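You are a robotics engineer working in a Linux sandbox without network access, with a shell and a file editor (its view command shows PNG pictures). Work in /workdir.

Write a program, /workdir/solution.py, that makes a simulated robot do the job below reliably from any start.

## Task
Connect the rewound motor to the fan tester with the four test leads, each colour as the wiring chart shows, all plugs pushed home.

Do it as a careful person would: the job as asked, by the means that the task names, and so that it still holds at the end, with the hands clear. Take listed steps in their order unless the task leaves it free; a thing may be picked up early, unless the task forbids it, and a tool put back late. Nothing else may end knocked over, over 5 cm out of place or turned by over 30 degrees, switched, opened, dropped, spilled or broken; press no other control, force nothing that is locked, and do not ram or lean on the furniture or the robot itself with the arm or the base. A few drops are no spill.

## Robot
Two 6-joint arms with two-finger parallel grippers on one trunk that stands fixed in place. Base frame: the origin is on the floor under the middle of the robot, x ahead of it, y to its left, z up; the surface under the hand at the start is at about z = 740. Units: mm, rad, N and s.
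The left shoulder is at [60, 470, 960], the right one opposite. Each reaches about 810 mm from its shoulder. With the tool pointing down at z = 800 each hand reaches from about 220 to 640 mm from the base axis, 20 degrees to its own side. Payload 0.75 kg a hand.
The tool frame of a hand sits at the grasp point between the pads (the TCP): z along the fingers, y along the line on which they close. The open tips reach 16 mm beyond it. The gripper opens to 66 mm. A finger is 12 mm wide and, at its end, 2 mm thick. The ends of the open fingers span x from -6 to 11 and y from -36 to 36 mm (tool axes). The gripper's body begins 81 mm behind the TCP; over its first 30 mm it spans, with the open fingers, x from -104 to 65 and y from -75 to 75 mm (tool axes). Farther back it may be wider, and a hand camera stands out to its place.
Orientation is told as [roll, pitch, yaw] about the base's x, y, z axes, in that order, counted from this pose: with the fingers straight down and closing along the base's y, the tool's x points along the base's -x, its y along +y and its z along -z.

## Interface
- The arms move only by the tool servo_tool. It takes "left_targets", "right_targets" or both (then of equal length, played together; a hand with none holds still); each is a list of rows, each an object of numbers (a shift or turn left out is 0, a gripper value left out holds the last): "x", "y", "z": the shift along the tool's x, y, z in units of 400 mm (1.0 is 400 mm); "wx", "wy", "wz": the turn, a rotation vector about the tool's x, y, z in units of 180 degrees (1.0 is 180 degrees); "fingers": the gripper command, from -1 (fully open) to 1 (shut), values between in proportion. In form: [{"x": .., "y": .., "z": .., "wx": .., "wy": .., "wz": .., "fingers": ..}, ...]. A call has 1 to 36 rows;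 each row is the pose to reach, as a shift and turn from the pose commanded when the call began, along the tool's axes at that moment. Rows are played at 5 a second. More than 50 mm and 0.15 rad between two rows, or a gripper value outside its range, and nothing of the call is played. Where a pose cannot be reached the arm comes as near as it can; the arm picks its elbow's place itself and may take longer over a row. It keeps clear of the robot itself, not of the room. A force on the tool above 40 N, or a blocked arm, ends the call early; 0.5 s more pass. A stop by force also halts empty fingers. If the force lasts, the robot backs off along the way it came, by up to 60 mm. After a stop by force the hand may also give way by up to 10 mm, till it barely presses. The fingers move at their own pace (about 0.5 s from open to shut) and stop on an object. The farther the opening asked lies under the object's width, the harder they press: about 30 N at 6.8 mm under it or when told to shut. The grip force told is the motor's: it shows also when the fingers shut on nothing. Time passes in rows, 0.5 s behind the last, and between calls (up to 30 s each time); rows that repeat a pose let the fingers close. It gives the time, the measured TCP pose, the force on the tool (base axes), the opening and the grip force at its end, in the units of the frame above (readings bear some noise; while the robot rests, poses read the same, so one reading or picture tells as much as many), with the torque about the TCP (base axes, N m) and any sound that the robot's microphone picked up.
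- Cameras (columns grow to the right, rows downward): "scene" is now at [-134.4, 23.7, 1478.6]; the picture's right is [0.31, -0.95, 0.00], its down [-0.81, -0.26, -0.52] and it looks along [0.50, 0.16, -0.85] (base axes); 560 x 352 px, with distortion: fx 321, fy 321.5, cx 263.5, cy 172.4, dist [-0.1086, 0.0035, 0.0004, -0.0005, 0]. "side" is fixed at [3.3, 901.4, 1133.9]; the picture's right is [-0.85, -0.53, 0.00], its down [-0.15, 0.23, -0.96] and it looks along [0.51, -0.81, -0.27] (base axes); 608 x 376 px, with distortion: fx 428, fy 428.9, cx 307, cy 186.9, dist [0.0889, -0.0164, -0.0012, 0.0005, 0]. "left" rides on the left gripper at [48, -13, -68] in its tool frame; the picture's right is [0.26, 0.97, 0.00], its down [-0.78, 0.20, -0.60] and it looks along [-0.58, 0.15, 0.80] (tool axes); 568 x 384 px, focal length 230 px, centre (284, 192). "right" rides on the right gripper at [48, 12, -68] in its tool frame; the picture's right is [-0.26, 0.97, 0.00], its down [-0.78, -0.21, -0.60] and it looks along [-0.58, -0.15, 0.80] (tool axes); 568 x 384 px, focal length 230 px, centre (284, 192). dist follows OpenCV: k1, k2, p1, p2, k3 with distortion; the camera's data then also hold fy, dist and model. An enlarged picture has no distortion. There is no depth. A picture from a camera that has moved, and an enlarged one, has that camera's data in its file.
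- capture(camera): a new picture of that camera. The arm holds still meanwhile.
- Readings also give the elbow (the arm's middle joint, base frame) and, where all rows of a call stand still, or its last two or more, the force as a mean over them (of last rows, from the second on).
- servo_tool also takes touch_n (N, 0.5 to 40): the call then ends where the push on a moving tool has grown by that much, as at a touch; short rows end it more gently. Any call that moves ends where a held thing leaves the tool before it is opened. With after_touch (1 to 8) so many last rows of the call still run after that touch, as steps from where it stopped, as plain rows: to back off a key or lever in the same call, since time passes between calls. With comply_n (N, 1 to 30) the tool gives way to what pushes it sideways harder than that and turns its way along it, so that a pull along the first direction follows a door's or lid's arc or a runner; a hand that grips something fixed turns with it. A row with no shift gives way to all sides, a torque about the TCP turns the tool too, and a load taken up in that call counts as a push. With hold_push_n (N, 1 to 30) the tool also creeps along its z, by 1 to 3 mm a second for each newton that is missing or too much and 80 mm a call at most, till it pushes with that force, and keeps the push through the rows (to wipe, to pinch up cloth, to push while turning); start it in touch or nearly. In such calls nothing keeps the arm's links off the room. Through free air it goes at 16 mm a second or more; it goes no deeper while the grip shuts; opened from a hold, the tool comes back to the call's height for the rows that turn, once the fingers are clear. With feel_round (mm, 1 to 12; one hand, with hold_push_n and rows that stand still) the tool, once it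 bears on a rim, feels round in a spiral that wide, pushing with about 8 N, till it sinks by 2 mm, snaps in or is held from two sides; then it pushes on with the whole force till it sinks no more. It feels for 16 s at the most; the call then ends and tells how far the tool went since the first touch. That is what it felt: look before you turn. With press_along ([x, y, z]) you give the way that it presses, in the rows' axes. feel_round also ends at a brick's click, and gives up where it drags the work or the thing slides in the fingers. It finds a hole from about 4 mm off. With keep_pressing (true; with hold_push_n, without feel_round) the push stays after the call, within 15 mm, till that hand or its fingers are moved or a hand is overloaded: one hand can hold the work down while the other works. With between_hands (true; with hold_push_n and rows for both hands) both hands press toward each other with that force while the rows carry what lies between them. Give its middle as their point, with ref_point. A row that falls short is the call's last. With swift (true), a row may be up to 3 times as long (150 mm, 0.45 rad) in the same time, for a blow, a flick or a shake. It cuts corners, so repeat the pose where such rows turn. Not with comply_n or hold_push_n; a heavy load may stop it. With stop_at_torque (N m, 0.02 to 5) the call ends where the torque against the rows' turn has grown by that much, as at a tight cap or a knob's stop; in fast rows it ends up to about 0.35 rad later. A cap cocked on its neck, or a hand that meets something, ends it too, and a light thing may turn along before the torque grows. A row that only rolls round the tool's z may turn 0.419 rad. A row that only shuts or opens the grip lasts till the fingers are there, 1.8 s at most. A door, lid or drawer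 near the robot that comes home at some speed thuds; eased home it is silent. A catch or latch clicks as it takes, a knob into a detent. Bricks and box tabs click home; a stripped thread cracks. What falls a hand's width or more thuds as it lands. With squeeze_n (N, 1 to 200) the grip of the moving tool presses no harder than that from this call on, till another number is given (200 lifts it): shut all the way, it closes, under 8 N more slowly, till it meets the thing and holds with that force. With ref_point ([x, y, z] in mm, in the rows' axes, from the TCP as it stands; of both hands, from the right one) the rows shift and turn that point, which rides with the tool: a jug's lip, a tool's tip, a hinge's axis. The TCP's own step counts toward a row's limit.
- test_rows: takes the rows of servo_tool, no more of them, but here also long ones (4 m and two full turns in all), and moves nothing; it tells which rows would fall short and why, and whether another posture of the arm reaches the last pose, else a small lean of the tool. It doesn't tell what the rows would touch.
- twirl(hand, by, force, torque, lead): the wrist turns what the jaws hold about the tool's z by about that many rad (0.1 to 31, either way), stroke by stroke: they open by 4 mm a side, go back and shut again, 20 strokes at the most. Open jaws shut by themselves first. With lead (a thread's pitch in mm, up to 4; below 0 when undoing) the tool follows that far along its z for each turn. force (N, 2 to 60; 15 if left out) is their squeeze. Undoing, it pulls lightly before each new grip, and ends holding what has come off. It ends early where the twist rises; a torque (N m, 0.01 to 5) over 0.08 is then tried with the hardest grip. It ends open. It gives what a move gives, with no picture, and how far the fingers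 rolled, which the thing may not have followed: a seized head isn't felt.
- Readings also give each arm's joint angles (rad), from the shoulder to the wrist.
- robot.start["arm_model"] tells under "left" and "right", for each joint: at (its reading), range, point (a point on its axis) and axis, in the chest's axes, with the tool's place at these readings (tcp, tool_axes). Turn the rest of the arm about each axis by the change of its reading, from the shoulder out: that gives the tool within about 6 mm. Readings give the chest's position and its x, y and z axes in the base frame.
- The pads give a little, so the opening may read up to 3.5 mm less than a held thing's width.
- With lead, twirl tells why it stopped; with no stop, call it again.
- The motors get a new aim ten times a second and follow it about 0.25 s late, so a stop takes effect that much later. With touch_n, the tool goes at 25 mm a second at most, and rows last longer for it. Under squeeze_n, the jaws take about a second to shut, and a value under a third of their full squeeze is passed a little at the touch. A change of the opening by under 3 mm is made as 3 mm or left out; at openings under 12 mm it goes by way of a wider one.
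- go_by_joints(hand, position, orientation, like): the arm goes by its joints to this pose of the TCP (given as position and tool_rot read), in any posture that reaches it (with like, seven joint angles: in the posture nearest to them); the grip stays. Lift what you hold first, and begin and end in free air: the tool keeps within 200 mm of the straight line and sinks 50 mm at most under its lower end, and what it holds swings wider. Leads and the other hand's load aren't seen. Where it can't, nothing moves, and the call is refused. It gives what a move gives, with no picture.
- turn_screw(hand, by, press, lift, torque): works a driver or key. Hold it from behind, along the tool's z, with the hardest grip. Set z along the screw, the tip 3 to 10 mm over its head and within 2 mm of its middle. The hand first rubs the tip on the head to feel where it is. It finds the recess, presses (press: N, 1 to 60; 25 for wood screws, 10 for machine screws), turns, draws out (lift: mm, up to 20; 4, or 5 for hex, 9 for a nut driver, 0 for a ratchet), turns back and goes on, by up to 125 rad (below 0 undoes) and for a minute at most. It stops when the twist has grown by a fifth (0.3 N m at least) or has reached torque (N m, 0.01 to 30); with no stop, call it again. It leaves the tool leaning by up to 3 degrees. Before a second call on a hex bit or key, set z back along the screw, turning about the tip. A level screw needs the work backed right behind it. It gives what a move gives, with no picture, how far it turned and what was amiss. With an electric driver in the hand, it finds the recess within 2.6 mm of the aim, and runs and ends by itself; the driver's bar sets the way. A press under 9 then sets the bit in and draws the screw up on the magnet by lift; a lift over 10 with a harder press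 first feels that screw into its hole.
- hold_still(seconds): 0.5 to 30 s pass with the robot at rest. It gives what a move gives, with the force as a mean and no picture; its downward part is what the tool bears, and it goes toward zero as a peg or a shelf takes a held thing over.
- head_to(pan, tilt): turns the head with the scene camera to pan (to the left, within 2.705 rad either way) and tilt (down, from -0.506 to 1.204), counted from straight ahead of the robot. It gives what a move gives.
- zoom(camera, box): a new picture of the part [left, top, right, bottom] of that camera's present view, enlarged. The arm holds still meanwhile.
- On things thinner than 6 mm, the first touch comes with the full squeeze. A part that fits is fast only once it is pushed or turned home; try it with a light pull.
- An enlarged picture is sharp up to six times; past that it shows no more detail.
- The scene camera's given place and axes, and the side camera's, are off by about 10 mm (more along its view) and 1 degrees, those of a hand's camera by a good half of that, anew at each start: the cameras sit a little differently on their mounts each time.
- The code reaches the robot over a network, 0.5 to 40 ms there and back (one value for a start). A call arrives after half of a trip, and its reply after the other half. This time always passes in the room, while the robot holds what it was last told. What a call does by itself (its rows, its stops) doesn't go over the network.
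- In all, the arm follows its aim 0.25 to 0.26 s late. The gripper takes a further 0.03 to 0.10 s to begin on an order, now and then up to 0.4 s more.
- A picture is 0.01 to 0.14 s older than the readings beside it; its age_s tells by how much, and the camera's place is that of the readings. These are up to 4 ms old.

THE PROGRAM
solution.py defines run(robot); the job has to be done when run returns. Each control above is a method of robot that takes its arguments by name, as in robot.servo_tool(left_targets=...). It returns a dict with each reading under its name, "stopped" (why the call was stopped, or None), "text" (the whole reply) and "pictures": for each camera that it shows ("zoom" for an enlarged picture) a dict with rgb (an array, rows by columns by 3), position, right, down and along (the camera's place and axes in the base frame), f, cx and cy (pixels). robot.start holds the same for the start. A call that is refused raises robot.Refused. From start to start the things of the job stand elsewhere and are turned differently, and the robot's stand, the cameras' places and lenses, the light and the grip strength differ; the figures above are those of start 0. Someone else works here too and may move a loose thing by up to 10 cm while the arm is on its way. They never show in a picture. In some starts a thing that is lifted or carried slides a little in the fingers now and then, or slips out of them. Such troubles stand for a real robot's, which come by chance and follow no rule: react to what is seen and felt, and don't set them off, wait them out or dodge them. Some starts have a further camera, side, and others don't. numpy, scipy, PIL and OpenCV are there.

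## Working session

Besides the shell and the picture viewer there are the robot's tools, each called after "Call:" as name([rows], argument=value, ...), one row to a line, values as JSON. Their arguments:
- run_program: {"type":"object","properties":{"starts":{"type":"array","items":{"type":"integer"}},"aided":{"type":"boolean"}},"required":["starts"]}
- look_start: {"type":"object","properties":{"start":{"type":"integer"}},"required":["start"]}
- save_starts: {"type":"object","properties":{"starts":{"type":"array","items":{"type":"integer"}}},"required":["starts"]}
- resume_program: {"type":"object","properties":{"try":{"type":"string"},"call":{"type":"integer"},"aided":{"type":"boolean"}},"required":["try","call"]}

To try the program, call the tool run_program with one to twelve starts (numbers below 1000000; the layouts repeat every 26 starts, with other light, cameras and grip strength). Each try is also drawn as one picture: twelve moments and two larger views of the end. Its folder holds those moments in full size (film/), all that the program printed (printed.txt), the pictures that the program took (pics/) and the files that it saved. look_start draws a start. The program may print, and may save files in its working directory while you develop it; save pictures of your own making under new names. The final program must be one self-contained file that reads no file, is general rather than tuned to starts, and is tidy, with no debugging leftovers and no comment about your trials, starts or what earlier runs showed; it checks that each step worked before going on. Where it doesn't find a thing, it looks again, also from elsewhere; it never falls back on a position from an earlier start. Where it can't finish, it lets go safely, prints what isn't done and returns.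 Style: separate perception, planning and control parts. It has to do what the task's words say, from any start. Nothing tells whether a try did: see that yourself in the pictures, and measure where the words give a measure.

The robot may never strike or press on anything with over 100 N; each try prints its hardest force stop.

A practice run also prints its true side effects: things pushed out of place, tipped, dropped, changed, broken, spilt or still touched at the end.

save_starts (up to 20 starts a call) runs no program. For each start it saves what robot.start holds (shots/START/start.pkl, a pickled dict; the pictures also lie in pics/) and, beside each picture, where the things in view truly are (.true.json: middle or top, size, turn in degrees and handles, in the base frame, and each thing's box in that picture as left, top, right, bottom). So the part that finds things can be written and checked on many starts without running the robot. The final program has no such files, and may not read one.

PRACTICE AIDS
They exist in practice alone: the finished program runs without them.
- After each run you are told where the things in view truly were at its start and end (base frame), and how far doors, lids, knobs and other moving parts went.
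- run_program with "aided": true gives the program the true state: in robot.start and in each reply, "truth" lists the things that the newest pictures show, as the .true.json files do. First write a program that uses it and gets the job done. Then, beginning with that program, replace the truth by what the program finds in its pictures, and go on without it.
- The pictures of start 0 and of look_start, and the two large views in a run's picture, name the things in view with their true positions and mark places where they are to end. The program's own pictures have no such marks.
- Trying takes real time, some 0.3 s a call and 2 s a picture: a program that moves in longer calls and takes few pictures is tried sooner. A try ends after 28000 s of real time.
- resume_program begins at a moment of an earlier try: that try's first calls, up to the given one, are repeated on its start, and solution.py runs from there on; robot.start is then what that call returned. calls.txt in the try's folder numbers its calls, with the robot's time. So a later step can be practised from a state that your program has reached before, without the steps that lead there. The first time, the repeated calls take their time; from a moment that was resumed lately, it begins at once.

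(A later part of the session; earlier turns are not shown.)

```bash
cd /workdir/dev; cat src/p_skills.py
```

```text
# =================================================================================================
# Control: taking a plug and putting it into a socket
# =================================================================================================

def holds_plug(arm):
    return BODY_WIDTH - 4 < arm.opening < BODY_WIDTH + 1.5


def sight_plug(arm, colour, expected):
    """The plug near its expected pose, as the hand's camera sees it."""
    view = arm.look(cube(expected.position, 70))
    found = find_plugs(view, colour, expected.position[:2], (85, 85))
    log("sight", [(s, p.position - expected.position, wrapped(p.heading - expected.heading) / DEG) for s, p in found])  #DBG
    for _, plug in found:
        askew = wrapped(2 * (plug.heading - expected.heading)) / 2
        if np.linalg.norm(plug.position - expected.position) < 70 and abs(askew) < 25 * DEG:
            guess = level_pose(*plug.position, expected.heading + askew)
            plug = refit_plug(arm, colour, guess, first=True)
            if plug is not guess:
                return plug
    raise Setback(f"the {colour} plug is not where it was seen")


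def refit_plug(arm, colour, plug, first=False):
    """The lying plug's pose from a close look; the given pose if the look tells nothing."""
    view = arm.look(cube(plug.position, 24 if first else 20))
    spread = (10, 10, 8, 0.05, 0.05, 0.2) if first else (4, 4, 3, 0.05, 0.05, 0.05)
    fit = fit_lying_plug(view, colour, plug, spread)
    log("refit", fit.pose.position, Rotation.from_matrix(fit.pose.axes).as_euler("ZXY") / DEG, fit.share, fit.count)  #DBG
    dbg(view, "plug", plugpts(view, fit.pose))  #DBG
    if fit.share < 0.45 or fit.count < 30:
        return plug
    if first and lies_reversed(view, colour, fit.pose):
        raise Setback(f"the {colour} plug lies the other way round")
    return level_pose(*fit.pose.position, fit.pose.heading)


def take_plug(arm, colour, grasp, expected):
    """From the grasp's standoff, pick the plug up. Returns about its pose in the tool frame.

    Where the fingers land on something, such as another lead, they try a little farther along.
    """
    plug = sight_plug(arm, colour, expected)
    arm.settle(grasp.tool(plug, 55), 4.0, 2)
    plug = refit_plug(arm, colour, plug, first=True)
    for shift, touch in ((0, 4), (7, 6), (-6, 6), (0, 10)):
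        trial = replace(grasp, back=grasp.back + shift)
        arm.settle(trial.tool(plug, 26), 2.0)
        plug = refit_plug(arm, colour, plug)
        arm.settle(trial.tool(plug, 13), 1.5)
        arm.play([trial.tool(plug, -8)], stride=4.0, touch_n=touch)
        plug = refit_plug(arm, colour, plug)
        along, aside, above = (arm.pose @ (0, 0, FINGER_END) - trial.tool(plug) @ (0, 0, FINGER_END)) @ plug.axes
        log("astride", along, aside, above, arm.force)  #DBG
        if abs(along) < 4.5 and abs(aside) < 4.5 and above < 4:
            break
        arm.go(arm.pose.shifted((0, 0, 26)), stride=10.0)
    else:
        raise Setback(f"the fingers did not get astride the {colour} plug")
    sink = 1.0 + (grasp.opening - BODY_WIDTH) / 2 * abs(np.sin(grasp.roll))
    arm.play([arm.pose.shifted((0, 0, -sink * part)) for part in (0.5, 1, 1, 1)], 0.0)
    log("width", arm.opening, arm.force)  #DBG
    if not (arm.opening > 1.0 if grasp.towing else holds_plug(arm)):
        arm.grip(grasp.opening)
        raise Setback(f"the fingers did not close on the {colour} plug alone")
    arm.go(arm.pose.shifted((0, 0, 25)), arm.pose.shifted((0, 0, 70) - 25 * plug.axes[:, 0]), stride=15.0)
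    return trial.held @ Pose((-along, 0, -above))


def put_down(arm, place, held):
    """Lower a held plug from above a place on the bench, and let go of it."""
    arm.settle(place.shifted((0, 0, 25)) @ held.inverse, 3.0)
    arm.play([place.shifted((0, 0, -20)) @ held.inverse], stride=4.0, touch_n=4)
    arm.grip(SOCKET_OPENING)


def refit_held(arm, colour, held):
    """The held plug's pose in the tool frame from a close look, and that view."""
    view = arm.look(cube(arm.pose @ held @ (8, 0, 0), 16))
    fit = fit_held_plug(view, colour, held)
    log("held", fmt(held.step_to(fit.pose)), "abs", fmt(Grasp("left", 20 * DEG).held.step_to(fit.pose)), fit.share, fit.count)  #DBG
    dbg(view, "held", plugpts(view, arm.pose @ fit.pose))  #DBG
    if not holds_plug(arm) or fit.count < 20 or fit.share < 0.5:
        raise Setback(f"the {colour} plug does not sit well in the fingers")
    return fit.pose, view


def refit_standing(arm, colour, plug):
    """The pose of a plug in its socket from a close look. It keeps the axes given."""
    view = arm.look(cube(plug.position, 26))
    fit = fit_lying_plug(view, colour, plug, (10, 10, 10, 0.4, 0.05, 0.05))
    log("standing fit", fit.pose.position, Rotation.from_matrix(fit.pose.axes).as_euler("ZYX") / DEG, fit.share, fit.count)  #DBG
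    dbg(view, "plug", plugpts(view, fit.pose))  #DBG
    if fit.share < 0.45:
        raise Setback(f"the {colour} plug is not seen in its socket")
    return Pose(fit.pose.position, plug.axes)


def pinch_home(arm, colour, plug):
    """From above a plug that stands proud, pinch it and the socket's block together. Tells if it snapped.

    One finger goes down well behind the block, and then the other close behind the plug.
    """
    snaps = arm.robot.snaps
    view = arm.look(cube(plug.position, 55))
    _, plug = align_plug(view, colour_mask(view, colour), plug, 45, 0)
    for stations in (((70, 9),), ((45, 9), (19, 9)), ((19, -1),), ((0, -1),)):
        plug = refit_standing(arm, colour, plug)
        for above, ahead in stations:
            arm.settle(pinch_tool(plug, above, ahead), 1.5, 2)
            log("  at", fmt(pinch_tool(plug, above, ahead).step_to(arm.pose)), arm.force)  #DBG
    arm.look(cube(plug.position, 40))  #DBG
    arm.grip(0.0)
    log("PINCH", arm.opening, arm.robot.snaps - snaps, arm.force)  #DBG
    arm.look(cube(plug.position, 40))  #DBG
    arm.grip(WIDE_OPEN)
    arm.go(pinch_tool(plug, 19, 2), pinch_tool(plug, 35, 8), pinch_tool(plug, 80, 8), stride=15.0)
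    return arm.robot.snaps > snaps


class Insertion:
    """Brings a held plug from the lookout into its socket.

    face is the panel's pose as this hand sees it, which is some millimetres from the head's.
    """

    def __init__(self, arm, colour, held, panel, socket, roll):
        self.arm, self.colour, self.held = arm, colour, held
        self.panel, self.socket, self.roll = panel, socket, roll
        self.face, self.bias, self.snaps = panel.pose, np.array(SIGHT_BIAS), arm.robot.snaps

    @property
    def snapped(self):
        return self.arm.robot.snaps > self.snaps

    @property
    def inward(self):
        return self.face.axes[:, 0]

    @property
    def tip(self):
        """The pin's tip from the middle of the hole's mouth, in the panel's axes."""
        seen = self.face.inverse @ self.arm.pose @ self.held @ (PIN_TIP, 0, 0)
        return seen + self.bias - (0, SOCKET_Y[self.socket], 0)

    def tool_at(self, gap):
        return facing(self.face @ Pose(-self.bias), self.socket, self.roll, gap) @ self.held.inverse

    def start_push(self):
        """A push into the panel at the pin's tip or, once that is inside, at the hole's mouth."""
        return Push(self.arm, self.inward, self.arm.pose @ self.held @ (PIN_TIP - max(self.tip[0], 0), 0, 0))

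    def insert(self):
        """Put the held plug into the socket, push it home and let go."""
        self.sight_panel()
        self.arm.settle(self.tool_at(15), 4.0, 2)
        self.measure()
        for _ in range(8):
            if self.line_up():
                push = self.start_push()
                if self.enter(push):
                    self.panel.plugs[self.socket] = self.colour
                    self.panel.proud.add(self.socket)
                    return self.seat(push)
                self.back_off(push)
        raise Setback(f"the {self.colour} plug's pin did not find its hole")

    def reseat(self):
        """With open fingers, take hold of the plug that stands proud in the socket, push it home and let go."""
        self.sight_panel()
        plug = facing(self.face, self.socket, self.roll, -PROUD_DEPTH)
        for above in (45, 18):
            self.arm.settle(plug.shifted((0, 0, above)) @ self.held.inverse, 2.0)
            plug = refit_standing(self.arm, self.colour, plug)
        self.arm.settle(plug @ self.held.inverse, 1.0, 2)
        self.arm.grip(0.0)
        self.measure()
        self.seat(self.start_push())

    def seat(self, push):
        """Press till the plug snaps home or that seems of no use, and let go."""
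        self.press(push, rocking=False)
        for _ in range(0 if (self.panel.name, self.socket) == FREE_SOCKET else 2):
            if not self.snapped:
                self.measure()
                self.press(self.start_push(), rocking=True)
        self.arm.grip(SOCKET_OPENING)
        if self.snapped:
            self.panel.proud.discard(self.socket)

    def sight_panel(self):
        view = self.arm.look(self.face @ grid((0,), (-125, 125), (-40, 55)))
        hide_plug(view, self.arm.pose @ self.held)
        likeness, face = match_face(view, self.panel, self.face, (100, 36))
        hide_standing_plugs(view, face, self.panel.plugs)
        fit = fit_sockets([view], face, (20, 20, 20, 0.1, 0.1, 0.1), (3, 2, 1, 1), self.face)
        dbg(view, "high", ringpts(fit.pose))  #DBG
        log("lookout", likeness, fmt(self.face.step_to(fit.pose)), fit.share, fit.count)  #DBG
        if likeness > 0.5 and fit.share > 0.4:
            face = fit.pose
        elif likeness < 0.7:
            raise Setback(f"the {self.panel.name}'s sockets are not where they were seen")
        self.face = self.arm.true_up(face, self.face.axes)
        log("twist", fmt(Pose().step_to(self.arm.twist)))  #DBG

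    def measure(self):
        """Look at the plug and the sockets anew."""
        wide = self.arm.look(self.face @ grid((0,), (-85, 85), (-15, 15)))
        self.held, close = refit_held(self.arm, self.colour, self.held)
        for view in (wide, close):
            hide_plug(view, self.arm.pose @ self.held)
            hide_standing_plugs(view, self.face, self.panel.plugs.keys() - {self.socket})
        fit = best_fit(fit_sockets([close, wide], self.face @ Pose(shift), (4, 4, 4, 0.015, 0.015, 0.015), (6, 4, 2, 1, 1))
                       for shift in ((0, 0, 0), (7, 0, 0), (0, 7, 0), (0, -7, 0), (-7, 0, 0), (14, 0, 0)))
        dbg(close, "near", ringpts(fit.pose) + plugpts(close, self.arm.pose @ self.held)); dbg(wide, "wide", ringpts(fit.pose))  #DBG
        log("measure", fmt(self.face.step_to(fit.pose)), fit.share, fit.count)  #DBG
        if fit.share < 0.35:
            raise Setback(f"the {self.panel.name}'s sockets are out of sight")
        self.face = fit.pose
        log("  tip", self.tip)  #DBG

    def line_up(self):
        """Bring the pin just before the hole. Tells if it is seen there."""
        for _ in range(4):
            self.arm.edge_to(self.tool_at(5), self.inward)
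            log("  edge", self.tip, self.tool_at(5).step_to(self.arm.pose)[3:] / DEG)  #DBG
            if np.linalg.norm(self.tip[1:]) < 0.6:
                break
        self.measure()
        return np.linalg.norm(self.tip[1:]) < 1.0

    def enter(self, push):
        """Ease the pin in, with little force if it misses. Tells if it went in."""
        gap = -self.tip[0]
        for depth in (-1.0, 1.5, 3.5, 5.5, 7.0):
            stopped = push.apply(0.6 * max(depth, 0), gap + depth)
            log("  enter", depth, self.tip, self.arm.force @ self.face.axes)  #DBG
            if stopped or (depth > 2 and self.tip[0] < depth - 2.8):
                break
        log("entered?", self.tip, self.arm.force @ self.face.axes)  #DBG
        return self.tip[0] > 3.0

    def back_off(self, push):
        """Draw back from a miss. A pin that stands on the face shows how deep the camera misjudges it."""
        try:
            self.measure()
            if abs(self.tip[0]) < 3:
                sight = (self.arm.pose @ self.held @ (PIN_TIP, 0, 0) - self.arm.pose @ self.arm.mount.position) @ self.face.axes
                self.bias -= 0.5 * sight * (self.tip[0] - 0.5) / sight[0]
            log("MISSED, bias", self.bias, self.tip)  #DBG
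        finally:
            push.apply(0, push.travel)
            self.arm.edge_to(self.tool_at(8), -self.inward)
        self.measure()

    def press(self, push, rocking):
        """Push harder by steps, and let the arm go slack again.

        The push is level, as a side load jams the pin, and ends if the instrument begins to slide.
        """
        home = push.travel + PIN_LENGTH - self.tip[0]
        for step, force in enumerate(np.arange(5, 29, 1.5)):
            swing = (0, 0, (-1) ** step * 1.5 * DEG * (rocking and force > 9))
            stopped = push.apply(force, min(push.travel, home), swing)
            log("  press", force, self.tip, self.arm.force @ self.face.axes)  #DBG
            if stopped or self.snapped or push.travel > home + 2.5:
                break
        log("PUSH", self.panel.name, self.socket, self.arm.side, "snap", int(self.snapped), "F", force, "lever", abs((self.face.inverse @ SHOULDERS[self.arm.side])[1] - SOCKET_Y[self.socket]), "tip", self.tip)  #DBG
        if not stopped:
            push.apply(0, push.travel - 1)
        log("  slack", self.tip, self.arm.force @ self.face.axes)  #DBG
```

```bash
cd /workdir/dev; cat src/t_job.py dbg.py
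```

```text
# =================================================================================================
# The job
# =================================================================================================

HEAD_AIMS = ((0.08, 0.8), (0.45, 0.75), (-0.3, 0.75))
PARKING = {side: Pose((320, 540 * sign, 1000), TOOL_DOWN) for side, sign in zip(SIDES, (1, -1))}
HAND_STATIONS = (("left", 230, 420), ("left", 230, 200), ("left", 330, 60),
                 ("right", 230, -330), ("right", 230, -120), ("right", 330, -200))
BENCH_MIDDLE, BENCH_EXTENT = (420, 90), (250, 560)
LEAD_REACH = 450.0
MOST_SETBACKS = 16
MOST_SETBACKS = 9  #DBG


@dataclass
class Task:
    """A loose plug and the socket that it belongs in."""
    colour: str
    plug: Pose
    panel: Panel
    socket: int
    grasp: Grasp = None


class Job:
    """What is known of the bench, and the steps that connect the leads."""

    def __init__(self, robot):
        robot = Listener(robot)
        self.head = Head(robot)
        self.arms = {side: Arm(robot, side) for side in SIDES}
        self.panels, self.sockets = {}, {}
        self.bench_views, self.failed, self.reseats = [], [], {}

    @property
    def boxes(self):
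        return obstacles(self.panels.values())

    def open_panels(self, colour):
        return [panel for panel in self.panels.values() if colour not in panel.plugs.values()]

    def missing(self):
        """The connections that are still to be made, as (colour, instrument)."""
        made = [(colour, panel.name) for panel in self.panels.values()
                for socket, colour in panel.plugs.items() if socket not in panel.proud]
        return [pair for pair in itertools.product(COLOURS, INSTRUMENT_BLOCKS) if pair not in made]

    def run(self):
        """Work on till everything is connected or there were too many setbacks."""
        setbacks = 0
        while self.missing() and setbacks < MOST_SETBACKS:
            for step in (self.work, self.withdraw, self.inspect):
                try:
                    step()
                except Setback as setback:
                    print(f"Setback: {setback}.")
                    setbacks += 1

    def work(self):
        """Do the next thing. A plug that stands proud goes first, unless it has withstood three tries."""
        if not self.sockets:
            self.get_ready()
            self.find_panels()
            self.read_chart()
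        for panel in self.panels.values():
            self.track_panel(panel)
        loose = any(self.open_panels(colour) for colour in COLOURS)
        for panel in self.panels.values():
            for socket in panel.proud:
                if len(self.reseats.setdefault((panel.name, socket), [])) < 3 or not loose:
                    return self.reseat(panel, socket)
        task = self.choose()
        return self.tow(task) if task.grasp.towing else self.connect(task)

    # ---- moving about

    def travel(self, arm, goal, **options):
        arm.go(*plan_route(arm.side, arm.pose, goal, self.boxes), **options)

    def park(self, arm):
        if np.linalg.norm(arm.pose.position - PARKING[arm.side].position) > 40:
            self.travel(arm, PARKING[arm.side])

    def take_turn(self, side):
        """The arm on this side, with the other one parked."""
        for other in self.arms.values():
            if other.side != side:
                self.park(other)
        return self.arms[side]

    def withdraw(self):
        """Draw both hands back from whatever they are at, and park them."""
        for arm in self.arms.values():
            if arm.pose.position[2] < BENCH_Z + 90:
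                arm.play([arm.pose @ Pose((0, 0, -70))], stride=15.0)
            for _ in range(3):
                try:
                    self.park(arm)
                    break
                except Setback:
                    arm.play([arm.pose.shifted((-30, 0, 60))], stride=15.0)

    def get_ready(self):
        """Calibrate each hand's camera over the bare bench, and clear the head's view."""
        for arm, sign in zip(self.arms.values(), (1, -1)):
            for x, y in ((360, 400), (300, 300), (380, 500)):
                self.travel(arm, Pose((x, y * sign, 950), TOOL_DOWN), opening=WIDE_OPEN)
                if arm.calibrate():
                    break
            self.park(arm)

    # ---- looking

    def cameras(self):
        """Cameras to search with, one after another; each is brought into place first."""
        self.head.aim(*HEAD_AIMS[0])
        yield self.head
        for side, x, y in HAND_STATIONS:
            self.travel(self.take_turn(side), Pose((x, y, 950), TOOL_DOWN), opening=WIDE_OPEN)
            yield self.arms[side]
        self.park(self.arms[side])
        for aim in HEAD_AIMS[1:]:
            self.head.aim(*aim)
            yield self.head

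    def find_panels(self):
        for camera in self.cameras():
            for y in (80, 280, -120):
                view = camera.look(grid((380, 660), (y - 190, y + 190), (SOCKET_Z,)))
                for score, face in find_socket_rows(view, (520, y), (190, 230)):
                    if all(np.linalg.norm(face.position - p.pose.position) > 100 for p in self.panels.values()):
                        close = camera.look(face @ grid((0,), (-120, 120), (-30, 45)))
                        for _, face in find_socket_rows(close, face.position[:2], (40, 130)):
                            panel = describe_panel(close, fit_upright(close, face))
                            self.panels.setdefault(panel.name, panel)
                            log("panel", panel.name, score, panel.pose.position, panel.pose.heading / DEG)  #DBG
                if len(self.panels) == 2:
                    return
        raise Setback("the motor's and the tester's sockets were not both found")

    def read_chart(self):
        middle = np.mean([panel.pose.position for panel in self.panels.values()], 0) + (260, 0, 150)
        for camera in self.cameras():
            bars = find_chart_bars(camera.look(middle + grid((0,), (-450, 450), (-180, 220))), middle)
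            if bars:
                view = camera.look(np.concatenate([cube(end, 115) * (0, 1, 1) + (middle[0], 0, 0)
                                                   for bar in bars.values() for end in bar]))
                bars = find_chart_bars(view, middle)
            if bars:
                sockets = {name: match_words(chart_words(view, bars, end), self.panels[name].words)
                           for end, name in enumerate(("motor", "tester"))}
                log("chart", sockets)  #DBG
                if all(sockets.values()):
                    self.sockets = sockets
                    return
        raise Setback("the wiring chart could not be read")

    def track_panel(self, panel):
        """Look with the head whether an instrument has moved. Tells if it was seen."""
        self.head.aim(*HEAD_AIMS[0])
        view = self.head.look(panel.pose @ grid((0,), (-200, 200), (-125, 140)))
        likeness, face = match_face(view, panel, panel.pose, (115, 125))
        log("track", panel.name, likeness, fmt(panel.pose.step_to(stood_on_bench(view, face))))  #DBG
        if likeness > 0.6:
            face = stood_on_bench(view, face)
            hide_standing_plugs(view, face, panel.plugs)
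            moved = panel.pose.step_to(face)
            if np.linalg.norm(moved[:3]) > 4 or abs(moved[5]) > 2 * DEG:
                panel.pose = fit_upright(view, face)
        return likeness > 0.6

    def survey_bench(self, camera):
        """Look over the bench anew, with the instruments and the plugs in them left out."""
        tiles = [grid((190, 620), (y - 270, y + 270), (PLUG_Z,)) for y in (320, -130)]
        self.bench_views = [camera.look(tile) for tile in (tiles if camera is self.head else [None])]
        for view, box in itertools.product(self.bench_views, self.boxes[1:]):
            view.hide(np.maximum(box.corners, (-np.inf, -np.inf, BENCH_Z + 22)), 0)

    def loose_plugs(self, colour):
        found = [plug for view in self.bench_views for plug in find_plugs(view, colour, BENCH_MIDDLE, BENCH_EXTENT)]
        log("lying", colour, [(s, p.position[:2], p.heading / DEG) for s, p in best_apart(found, 0.8)])  #DBG
        return [plug for _, plug in best_apart(found, 1.03 if colour == "black" else 0.9)
                if len(self.failed_grasps(colour, plug)) < 5]

    def check_plugs(self, panel, sockets):
        """Forget those of the sockets' plugs that are not seen standing there, so that they are done again."""
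        view = self.head.look(panel.pose @ grid((-120, 0), (-130, 130), (-50, 40)))
        for socket in list(sockets):
            if not shows_plug(view, panel.pose, socket, panel.plugs[socket]):
                del panel.plugs[socket]
                panel.proud.discard(socket)

    def inspect(self):
        """Look at the plugs that stand proud, or at all of them once all seems done."""
        done = not self.missing()
        for panel in self.panels.values():
            if done or panel.proud:
                self.track_panel(panel)
                self.check_plugs(panel, panel.plugs if done else panel.proud)

    # ---- choosing

    def failed_grasps(self, colour, plug):
        """The grasps that came to nothing with a plug of this colour at this place."""
        return [task.grasp for task in self.failed
                if task.colour == colour and np.linalg.norm(task.plug.position - plug.position) < 20]

    def lead_tasks(self, colour):
        """The loose plugs of a lead with their sockets, each with a rank; the least goes first.

        Leads near the instruments go first, before other leads come to hang over their plugs.
        """
        panels = self.open_panels(colour)
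        plugs = self.loose_plugs(colour)[:len(panels)]

        def way(plug, panel):
            return np.linalg.norm(facing(panel.pose, self.sockets[panel.name][colour], 0, 15).position - plug.position)

        order = min(itertools.permutations(panels), key=lambda order: sum(map(way, plugs, order)))
        gaps = [box.distance(plug.position) for plug in plugs for box in self.boxes[1:]]
        nearness = 50 + min(gaps, default=0) if len(panels) == 2 else 0
        return [(nearness + 0.01 * way(plug, panel) + max(max(way(other, panel) for other in plugs) - LEAD_REACH, 0)
                 + 300 * max(len(self.failed_grasps(colour, plug)) - 2, 0),
                 Task(colour, plug, panel, self.sockets[panel.name][colour])) for plug, panel in zip(plugs, order)]

    def choose(self):
        """The next task, with its grasp. A plug that can't be taken where it lies is to be towed."""
        for camera in self.cameras():
            self.survey_bench(camera)
            ranked = [entry for colour in COLOURS if self.open_panels(colour) for entry in self.lead_tasks(colour)]
            for _, task in sorted(ranked, key=lambda entry: entry[0]):
                failed = self.failed_grasps(task.colour, task.plug)
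                plans = [plan_connection(task.plug, task.panel.pose, task.socket, self.boxes, failed)]
                if plans[0][0] == np.inf or len(failed) in (2, 4):
                    plans.insert(0, plan_tow(task.plug, self.boxes, failed))
                for cost, task.grasp in plans:
                    log("CHOICE", task.colour, task.panel.name, cost, task.grasp and (task.grasp.side, task.grasp.tilt / DEG, task.grasp.roll / DEG, task.grasp.skew / DEG, task.grasp.back, task.grasp.towing), "call", CALLS[0])  #DBG
                    if cost < np.inf:
                        return task
        raise Setback("no loose plug was found within reach")

    # ---- connecting

    def connect(self, task):
        """Take the plug and push it home. If it doesn't get into its socket, it is laid on the bench."""
        arm, held = self.take_turn(task.grasp.side), task.grasp.held
        try:
            self.travel(arm, task.grasp.standoff(task.plug), opening=task.grasp.opening)
            held = take_plug(arm, task.colour, task.grasp, task.plug)
            held, _ = refit_held(arm, task.colour, held)
            if (held.inverse @ (0, 0, FINGER_END))[2] > BODY_WIDTH / 2 - 3.5:
                raise Setback(f"the {task.colour} plug is held by too little of it")
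            self.track_panel(task.panel)
            cost, roll = plan_insertion(arm.side, held, task.panel.pose, task.socket, self.boxes)
            log("insertion", cost, roll / DEG)  #DBG
            if cost >= LAYOVER_COST:
                raise Setback(f"the {task.colour} plug has to be taken anew to reach its socket")
            self.travel(arm, lookout(arm.side, task.panel.pose, task.socket, roll) @ held.inverse, stride=25.0)
            Insertion(arm, task.colour, held, task.panel, task.socket, roll).insert()
        except Setback as setback:
            log("TROUBLE", setback, "call", CALLS[0])  #DBG
            self.failed.append(task)
            if task.socket not in task.panel.plugs and 1.5 < arm.opening < BODY_WIDTH + 6:
                self.lay_aside(arm, task, held)
            raise
        finally:
            if arm.opening < SOCKET_OPENING - 3:
                arm.grip(SOCKET_OPENING)

    def reseat(self, panel, socket):
        """Push home a plug that stands proud: by a pinch where there is room, else by taking it anew."""
        colour, tried = panel.plugs[socket], self.reseats[panel.name, socket]
        log("RESEAT", colour, panel.name, "call", CALLS[0])  #DBG
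        cost, grasp = plan_regrasp(panel.pose, socket, obstacles(self.panels.values(), (panel.name, socket)), tried)
        tried.append(grasp)
        if (panel.name, socket) == FREE_SOCKET:
            arm, plug = self.take_turn("left"), facing(panel.pose, socket, 0.0, -PROUD_DEPTH)
            self.travel(arm, pinch_tool(plug, 95), opening=WIDE_OPEN)
            if pinch_home(arm, colour, plug):
                panel.proud.discard(socket)
        elif cost < np.inf:
            arm = self.take_turn(grasp.side)
            self.travel(arm, lookout(arm.side, panel.pose, socket, grasp.roll) @ grasp.held.inverse, opening=SOCKET_OPENING)
            try:
                Insertion(arm, colour, grasp.held, panel, socket, grasp.roll).reseat()
            finally:
                arm.grip(SOCKET_OPENING)
        if socket in panel.proud:
            raise Setback(f"the {colour} plug still stands proud of the {panel.name}")

    def tow(self, task):
        """Draw a plug out to where it can be taken."""
        arm = self.take_turn(task.grasp.side)
        self.failed.append(task)
        self.travel(arm, task.grasp.standoff(task.plug), opening=task.grasp.opening)
        try:
            take_plug(arm, task.colour, task.grasp, task.plug)
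            arm.play(plan_route(arm.side, arm.pose, task.grasp.tool(towed(task.plug), 40), self.boxes), touch_n=15)
            arm.play([arm.pose.shifted((0, 0, BENCH_Z - arm.pose.position[2]))], stride=4.0, touch_n=4)
        finally:
            arm.grip(SOCKET_OPENING)

    def lay_aside(self, arm, task, held):
        """Lay a held plug on a free part of the bench, or else where it was."""
        woods = [(view, colour_mask(view, "wood")) for view in self.bench_views]
        patch = grid(np.arange(-20, 21, 5), np.arange(-20, 21, 4), (-4,))

        def clutter(plug):
            return 1 - max(view.warp(wood, plug @ patch).mean() for view, wood in woods)

        place = plan_layover(arm.side, held, task.panel.pose, task.socket, self.boxes, clutter) or task.plug
        log("lay aside", place.position, place.heading / DEG)  #DBG
        self.travel(arm, place.shifted((0, 0, 50)) @ held.inverse, stride=25.0)
        put_down(arm, place, held)


def run(robot):
    job = Job(robot)
    job.run()
    for colour, name in job.missing():
        print(f"Not done: the {colour} lead is not plugged into the {name}.")
    if not job.missing():
        print("All eight plugs are home, as the wiring chart shows.")

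np.set_printoptions(precision=1,suppress=True,linewidth=250)
LOG=[]
def _f(x):
    if isinstance(x,(float,np.floating)): return f"{x:.2f}"
    if isinstance(x,(list,tuple)): return "("+" ".join(_f(y) for y in x)+")"
    return str(x)
def log(*a):
    with open('log.txt','a') as f: f.write(" ".join(_f(x) for x in a)+"\n")
def fmt(s): return f"{s[:3]}{s[3:]/DEG}"
N=[0]
def dbg(view,name,clouds):
    im=view.rgb.astype(np.uint8).copy()
    for pts in clouds:
        for p in np.clip(view.project(pts),-999,9999): cv2.circle(im,(int(round(p[0]*16)),int(round(p[1]*16))),8,(0,255,0),-1,shift=4)
    N[0]+=1; cv2.imwrite(f"d{N[0]:03d}_{name}.jpg",im[:,:,::-1],[cv2.IMWRITE_JPEG_QUALITY,92]); log(f"      d{N[0]:03d}_{name}") if name in('plug','near','high') else None
def plugpts(view,pose): return [pose@convex_outline(view,pose,c,2.0)[0] for c in (PLUG_BODY,PLUG_PIN,PLUG_SLEEVE)]
def ringpts(pose): return [pose@(circle(r,n)+(0,y,0)) for y in SOCKET_Y for r,n in ((RING_RADIUS,24),(HOLE_RADIUS,8))]
_print=print
def print(*a): _print(*a); log("PRINT",*a)
CALLS=[0]
def trace(control,reply):
    CALLS[0]+=1
    for line in reply["text"].splitlines():
        if line.startswith("heard"): log("  ",line,"call",CALLS[0])
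    if reply.get("stopped") and "as much as was asked" not in reply["stopped"]: log("   stopped:",reply["stopped"][:110],"call",CALLS[0])
    if control=="capture" or control=="zoom": TRUTH[0]=reply.get("truth")
TRUTH=[None]
def truth_of(*names):
    t=TRUTH[0]
    if not t: return ""
    t=t['things'] if isinstance(t,dict) else t
    return [(x['name'][:6],np.array(x['centre']),x.get('yaw')) for x in t if any(n in x['name'] for n in names)]
```

```bash
cd /workdir/dev; cat ehead.py e12.py; cat summ.py; cat t4.py t8.py t10.py
```

```text
def things(r):
    t=r['truth']; return t['things'] if isinstance(t,dict) else t
class Bare(Arm):
    def __init__(s,robot,side):
        s.robot,s.side,s.twist=Listener(robot),side,Pose(); s.read(robot.start)
    def read(s,r): Arm.read(s,r); s.reply=r
class Exp:
    def __init__(s,robot,side,col,head,inst,depth):
        s.robot,s.col,s.inst=robot,col,inst; s.a=a=Bare(robot,side); s.A=turn('z',head*DEG); s.n=s.A[:,0]; s.p0=a.pose; s.d0=depth
        s.pt=a.pose.inverse@(a.pose@(0,0,13)+29*s.n)
    def off(s): return (s.a.pose@s.pt-s.p0@s.pt)@s.A+(s.d0,0,0)
    def show(s,tag):
        a=s.a; _print(tag,s.off(),Rotation.from_matrix(a.pose.axes@s.p0.axes.T).as_rotvec()@s.A/DEG,'F',np.round(a.force@s.A),a.robot.snaps,(a.reply['stopped'] or '')[30:60])
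    def tr(s):
        T=things(s.robot.capture(camera='scene'))+things(s.robot.capture(camera=s.a.side))
        _print({(*t['centre'],t['yaw'] if t['name']==s.inst else t['tilt']) for t in T if t['name']==s.inst or t['name']==s.col+' test plug' and t['centre'][2]>770})
def thrust(push,steps,**opt):
    arm=push.arm; pivot=Pose(push.start@push.point); poses=[]; here=joint_angles(arm.side,arm.reading); rows=[]
    for force,travel in steps:
        place=push.start.shifted(travel*push.direction)
        wrench=force*np.r_[push.direction,np.cross(arm.reading.axes@push.point,push.direction)]
        aim=joint_angles(arm.side,place)+jacobian(arm.side,arm.reading).T@wrench/JOINT_STIFFNESS
        st=arm.reading.step_to(arm_frames(arm.side,here+wrapped(aim-push.aim))[2]); _print('   row',st[:3],st[3:]/DEG)
        rows.append(dict(zip(("x","y","z","wx","wy","wz"),(st/np.repeat((400,np.pi),3)).tolist())))
    push.aim=aim; r=arm.robot.servo_tool(**{arm.side+'_targets':rows},**opt); arm.read(r); return r['stopped']
class Again:
    """A robot whose start holds fresh pictures, for resumed tries."""
    def __init__(s,robot):
        s.robot=robot; r=dict(robot.hold_still(seconds=0.5)); r['pictures']={c:robot.capture(camera=c)['pictures'][c] for c in ('left','right')}; s.start=r
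    def __getattr__(s,n): return getattr(s.robot,n)
def apply2(push,force,travel,swing=(0,0,0),hold=1):
    """force: vector in base axes"""
    arm,pivot=push.arm,Pose(push.start@push.point)
    place=(pivot.stepped(np.r_[travel*push.direction,swing])@pivot.inverse)@push.start
    wrench=np.r_[force,np.cross(arm.reading.axes@push.point,force)]
    aim=joint_angles(arm.side,place)+jacobian(arm.side,arm.reading).T@wrench/JOINT_STIFFNESS
    turns,push.aim=wrapped(aim-push.aim),aim
    return arm.play([arm_frames(arm.side,joint_angles(arm.side,arm.reading)+turns)[2]@arm.twist]*hold)
class Push2(Push):
    FR=np.zeros(6)
    def __init__(s,arm,direction,point):
        Push.__init__(s,arm,direction,point); s.aim=arm.reading; s.joints=joint_angles(arm.side,arm.reading)
        s.lead=s.ways=np.sign(joint_angles(arm.side,arm.reading.shifted(4*direction))-s.joints); s.twist=0
    def apply(s,force,travel,twist=0):
        arm,pivot=s.arm,Pose(s.start@s.point)
        place=(pivot.stepped(np.r_[travel*s.direction,twist*s.direction])@pivot.inverse)@s.start
        wrench=force*np.r_[s.direction,np.cross(place.axes@s.point,s.direction)]
        joints=joint_angles(arm.side,place)
        if twist!=s.twist: s.ways=np.sign(wrapped(joints-s.joints))
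        s.joints,s.twist=joints,twist
        aim=arm_frames(arm.side,joints+jacobian(arm.side,place).T@wrench/JOINT_STIFFNESS+s.FR*(s.ways-s.lead))[2]
        step,s.aim=s.aim.inverse@aim,aim
        return arm.play([arm.reading@step@arm.twist])
def tr2(e):
    T=things(e.robot.capture(camera=e.a.side))
    _print('   T',{(t['name'][:3],*t['centre'],t['yaw'] if t['name']==e.inst else t.get('tilt')) for t in T if t['name']==e.inst or t['name']==e.col+' test plug' and t['centre'][2]>770 and t['centre'][1]>200})
def run(robot):
    e=Exp(robot,'left','red',8,'rewound motor',-6.2); a=e.a
    p=Push2(a,e.n,a.pose@e.pt); p.FR=np.array([3,12,7,5.5,8,4.5])/1000
    for d in (-1,1.5,3.5,5.5,7): p.apply(0.6*max(d,0),6.2+d)
    e.show('in')
    for k in range(26):
        f=4+0.4*k; p.apply(f,min(p.travel,21),12*DEG*(-1)**(k+1)); e.show(round(f,1))
        if a.robot.snaps or e.off()[0]>20: break
        if k%6==5: tr2(e)
    tr2(e)
import sys,re,glob
for d in sorted(sum((glob.glob(f'/workdir/runs/{a}*') for a in sys.argv[1:]),[]),key=lambda d:(d.split('_start')[0],int(d.split('start')[-1]))):
    print('==',d.split('/')[-1]); row=[]; ent=[]
    for l in open(d+'/log.txt'):
        n=[float(x) for x in re.findall(r'-?\d+\.?\d*',l)]
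        if l.startswith('CHOICE'):
            if row: print(' ',*row)
            w=l.split(); row=[w[1][:3]+'/'+w[2][0], (w[4][1]+' t%.0f r%.0f s%.0f'%tuple(n[1:4])+(' TOW' if 'True' in l else '') if 'inf' not in l else 'inf'),'@'+w[-1]]
        if l.startswith('RESEAT'): print(' ',*row); row=[l.strip()]
        if l.startswith('astride'): row.append('a%.0f'%n[2])
        if l.startswith('insertion'): row.append('i%.0f'%n[-1] if n else 'iNone')
        if l.startswith('held'): held='z%.0f p%.0f'%(n[8],n[10])
        if l.startswith('lookout'): row.append(held)
        if l.startswith('  tip'): last=n
        if l.startswith('  edge'): ent.append(1)
        if l.startswith('entered'): row.append('e%d(%.1f %.1f)>(%.1f %.1f %.1f)'%(len(ent),last[1],last[2],*n[:3])); ent=[]
        if l.startswith('PUSH'): row.append(('SNAP' if n[1] else 'NO')+' F%.0f L%.0f d%.0f'%tuple(n[2:5]))
        if l.startswith('PINCH'): row.append(l.strip())
        if l.startswith('   stopped'): row.append('[STOP '+l.split(':')[2][1:34]+' '+l.split()[-1]+']')
        if l.startswith('   heard') and 'snap' not in l: row.append('['+l.strip()+']')
        if l.startswith('PRINT'): row.append('<<'+l[6:90].strip()+'>>')
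    print(' ',*row)
from io_ import *; from sol import *; from t2 import truepanel
import re,time
np.set_printoptions(precision=0,suppress=True,linewidth=200)
def layout(s):
    T=things(s); P={}
    for f in glob.glob(f'/workdir/runs/*_start{s}/*.txt'): pass
    for t in T:
        if t['name'] in('rewound motor','fan tester'):
            p=truepanel(t); p.position[2]=SOCKET_Z; n=t['name'].split()[1]; P[n]=Panel(n,p,None,None)
    L={}
    for c in COLOURS:
        lead=[t for t in T if t['name']==c+' test lead']; L[c]=[]
        for t in T:
            if t['name']==c+' test plug':
                ce=np.array(t['centre']); h=np.pi/2*np.sign(ce[1]-100)
                if lead:
                    k=min(np.array(lead[0]['corners']),key=lambda k:np.linalg.norm(k-ce))
                    if np.linalg.norm(k-ce)<35: h=np.arctan2(*(ce-k)[1::-1])
                if all(np.linalg.norm(ce-p.position)>5 for p in L[c]): L[c].append(level_pose(*ce[:2],PLUG_Z,h))
    return P,L
W={'black':(1,0),'blue':(2,1),'yellow':(3,2),'red':(0,3)}
if __name__=='__main__':
  for s in range(20):
    P,L=layout(s); t0=time.time(); o=[]
    for c in COLOURS:
        for n,k in zip(('motor','tester'),W[c]):
            pl=[p for p in L[c] if (p.position[1]>100)==(n=='motor')]
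            if n not in P or not pl: o.append('?'); continue
            r=plan_connection(pl[0],P[n],k,obstacles(P.values())); P[n].plugs[k]=c
            if not r: o.append(f'NONE{c[:3]}{pl[0].position[:2]}h{pl[0].heading/DEG:.0f}'); continue
            cost,g,ic,roll=r[0]
            o.append(f'{g.side[0]}{cost:.1f}'+(f'[t{g.tilt/DEG:.0f} r{g.roll/DEG:.0f} s{g.skew/DEG:.0f} i{roll/DEG:.0f}]' if cost>3 else ''))
    print(s,*o,f'{time.time()-t0:.0f}s')
from t4 import *
def lever(side,face,k):
    return abs((face.inverse@SHOULDERS[side])[1]-SOCKET_Y[k])
for s in range(4,20):
    P,L=layout(s); B=obstacles(P.values()); o=[]
    if len(P)<2: continue
    for n,ks in (('motor',(3,)),('tester',(0,1,2,3))):
        for k in ks:
            e=''
            for side in SIDES:
                c=min(plan_insertion(side,Grasp(side,t).held,P[n].pose,k,B)[0]+((t-TILTS[0])/(8*DEG))**2 for t in TILTS)
                if c<np.inf: e+=f'{side[0]}{lever(side,P[n].pose,k):.0f}/{c:.0f} '
            o.append(f'{n[0]}{k}:{e:18s}')
    plug=facing(P['motor'].pose,0,0,-9)
    print(f'{s:2d}',*o,'pinch',round(risk('left',[pinch_tool(plug,75)],B),1),round(strain('left',pinch_tool(plug,0)),1))
exec(open('sol.py').read())
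from io_ import *
from mont import mont
d='/workdir/runs/033_start4/'
ims=[]
for f in sorted(glob.glob(d+'pics/0[12]*zoom.png'))[6:12]+[d+'pics/721_zoom.png',d+'pics/722_zoom.png']:
    v=View(loadf(f)); p=v.project(np.array([[310,-50,746.]]))[0]; _print(f[-12:],p,v.scale_at(np.array([310,-50,746.])))
    if 0<p[0]<560 and 0<p[1]<350:
        im=v.rgb[:,:,::-1].astype(np.uint8).copy(); ims.append(im)
        _print(align_plug(v,colour_mask(v,'yellow'),Pose((310,-50,PLUG_Z)),21,180)[0],[(s,p.position) for s,p in find_plugs(v,'yellow',BENCH_MIDDLE,BENCH_EXTENT)])
mont(ims,'v/m.png',2,(840,528))
for t in things(4):
    if 'yellow' in t['name']: _print(t['name'],t['centre'])
```

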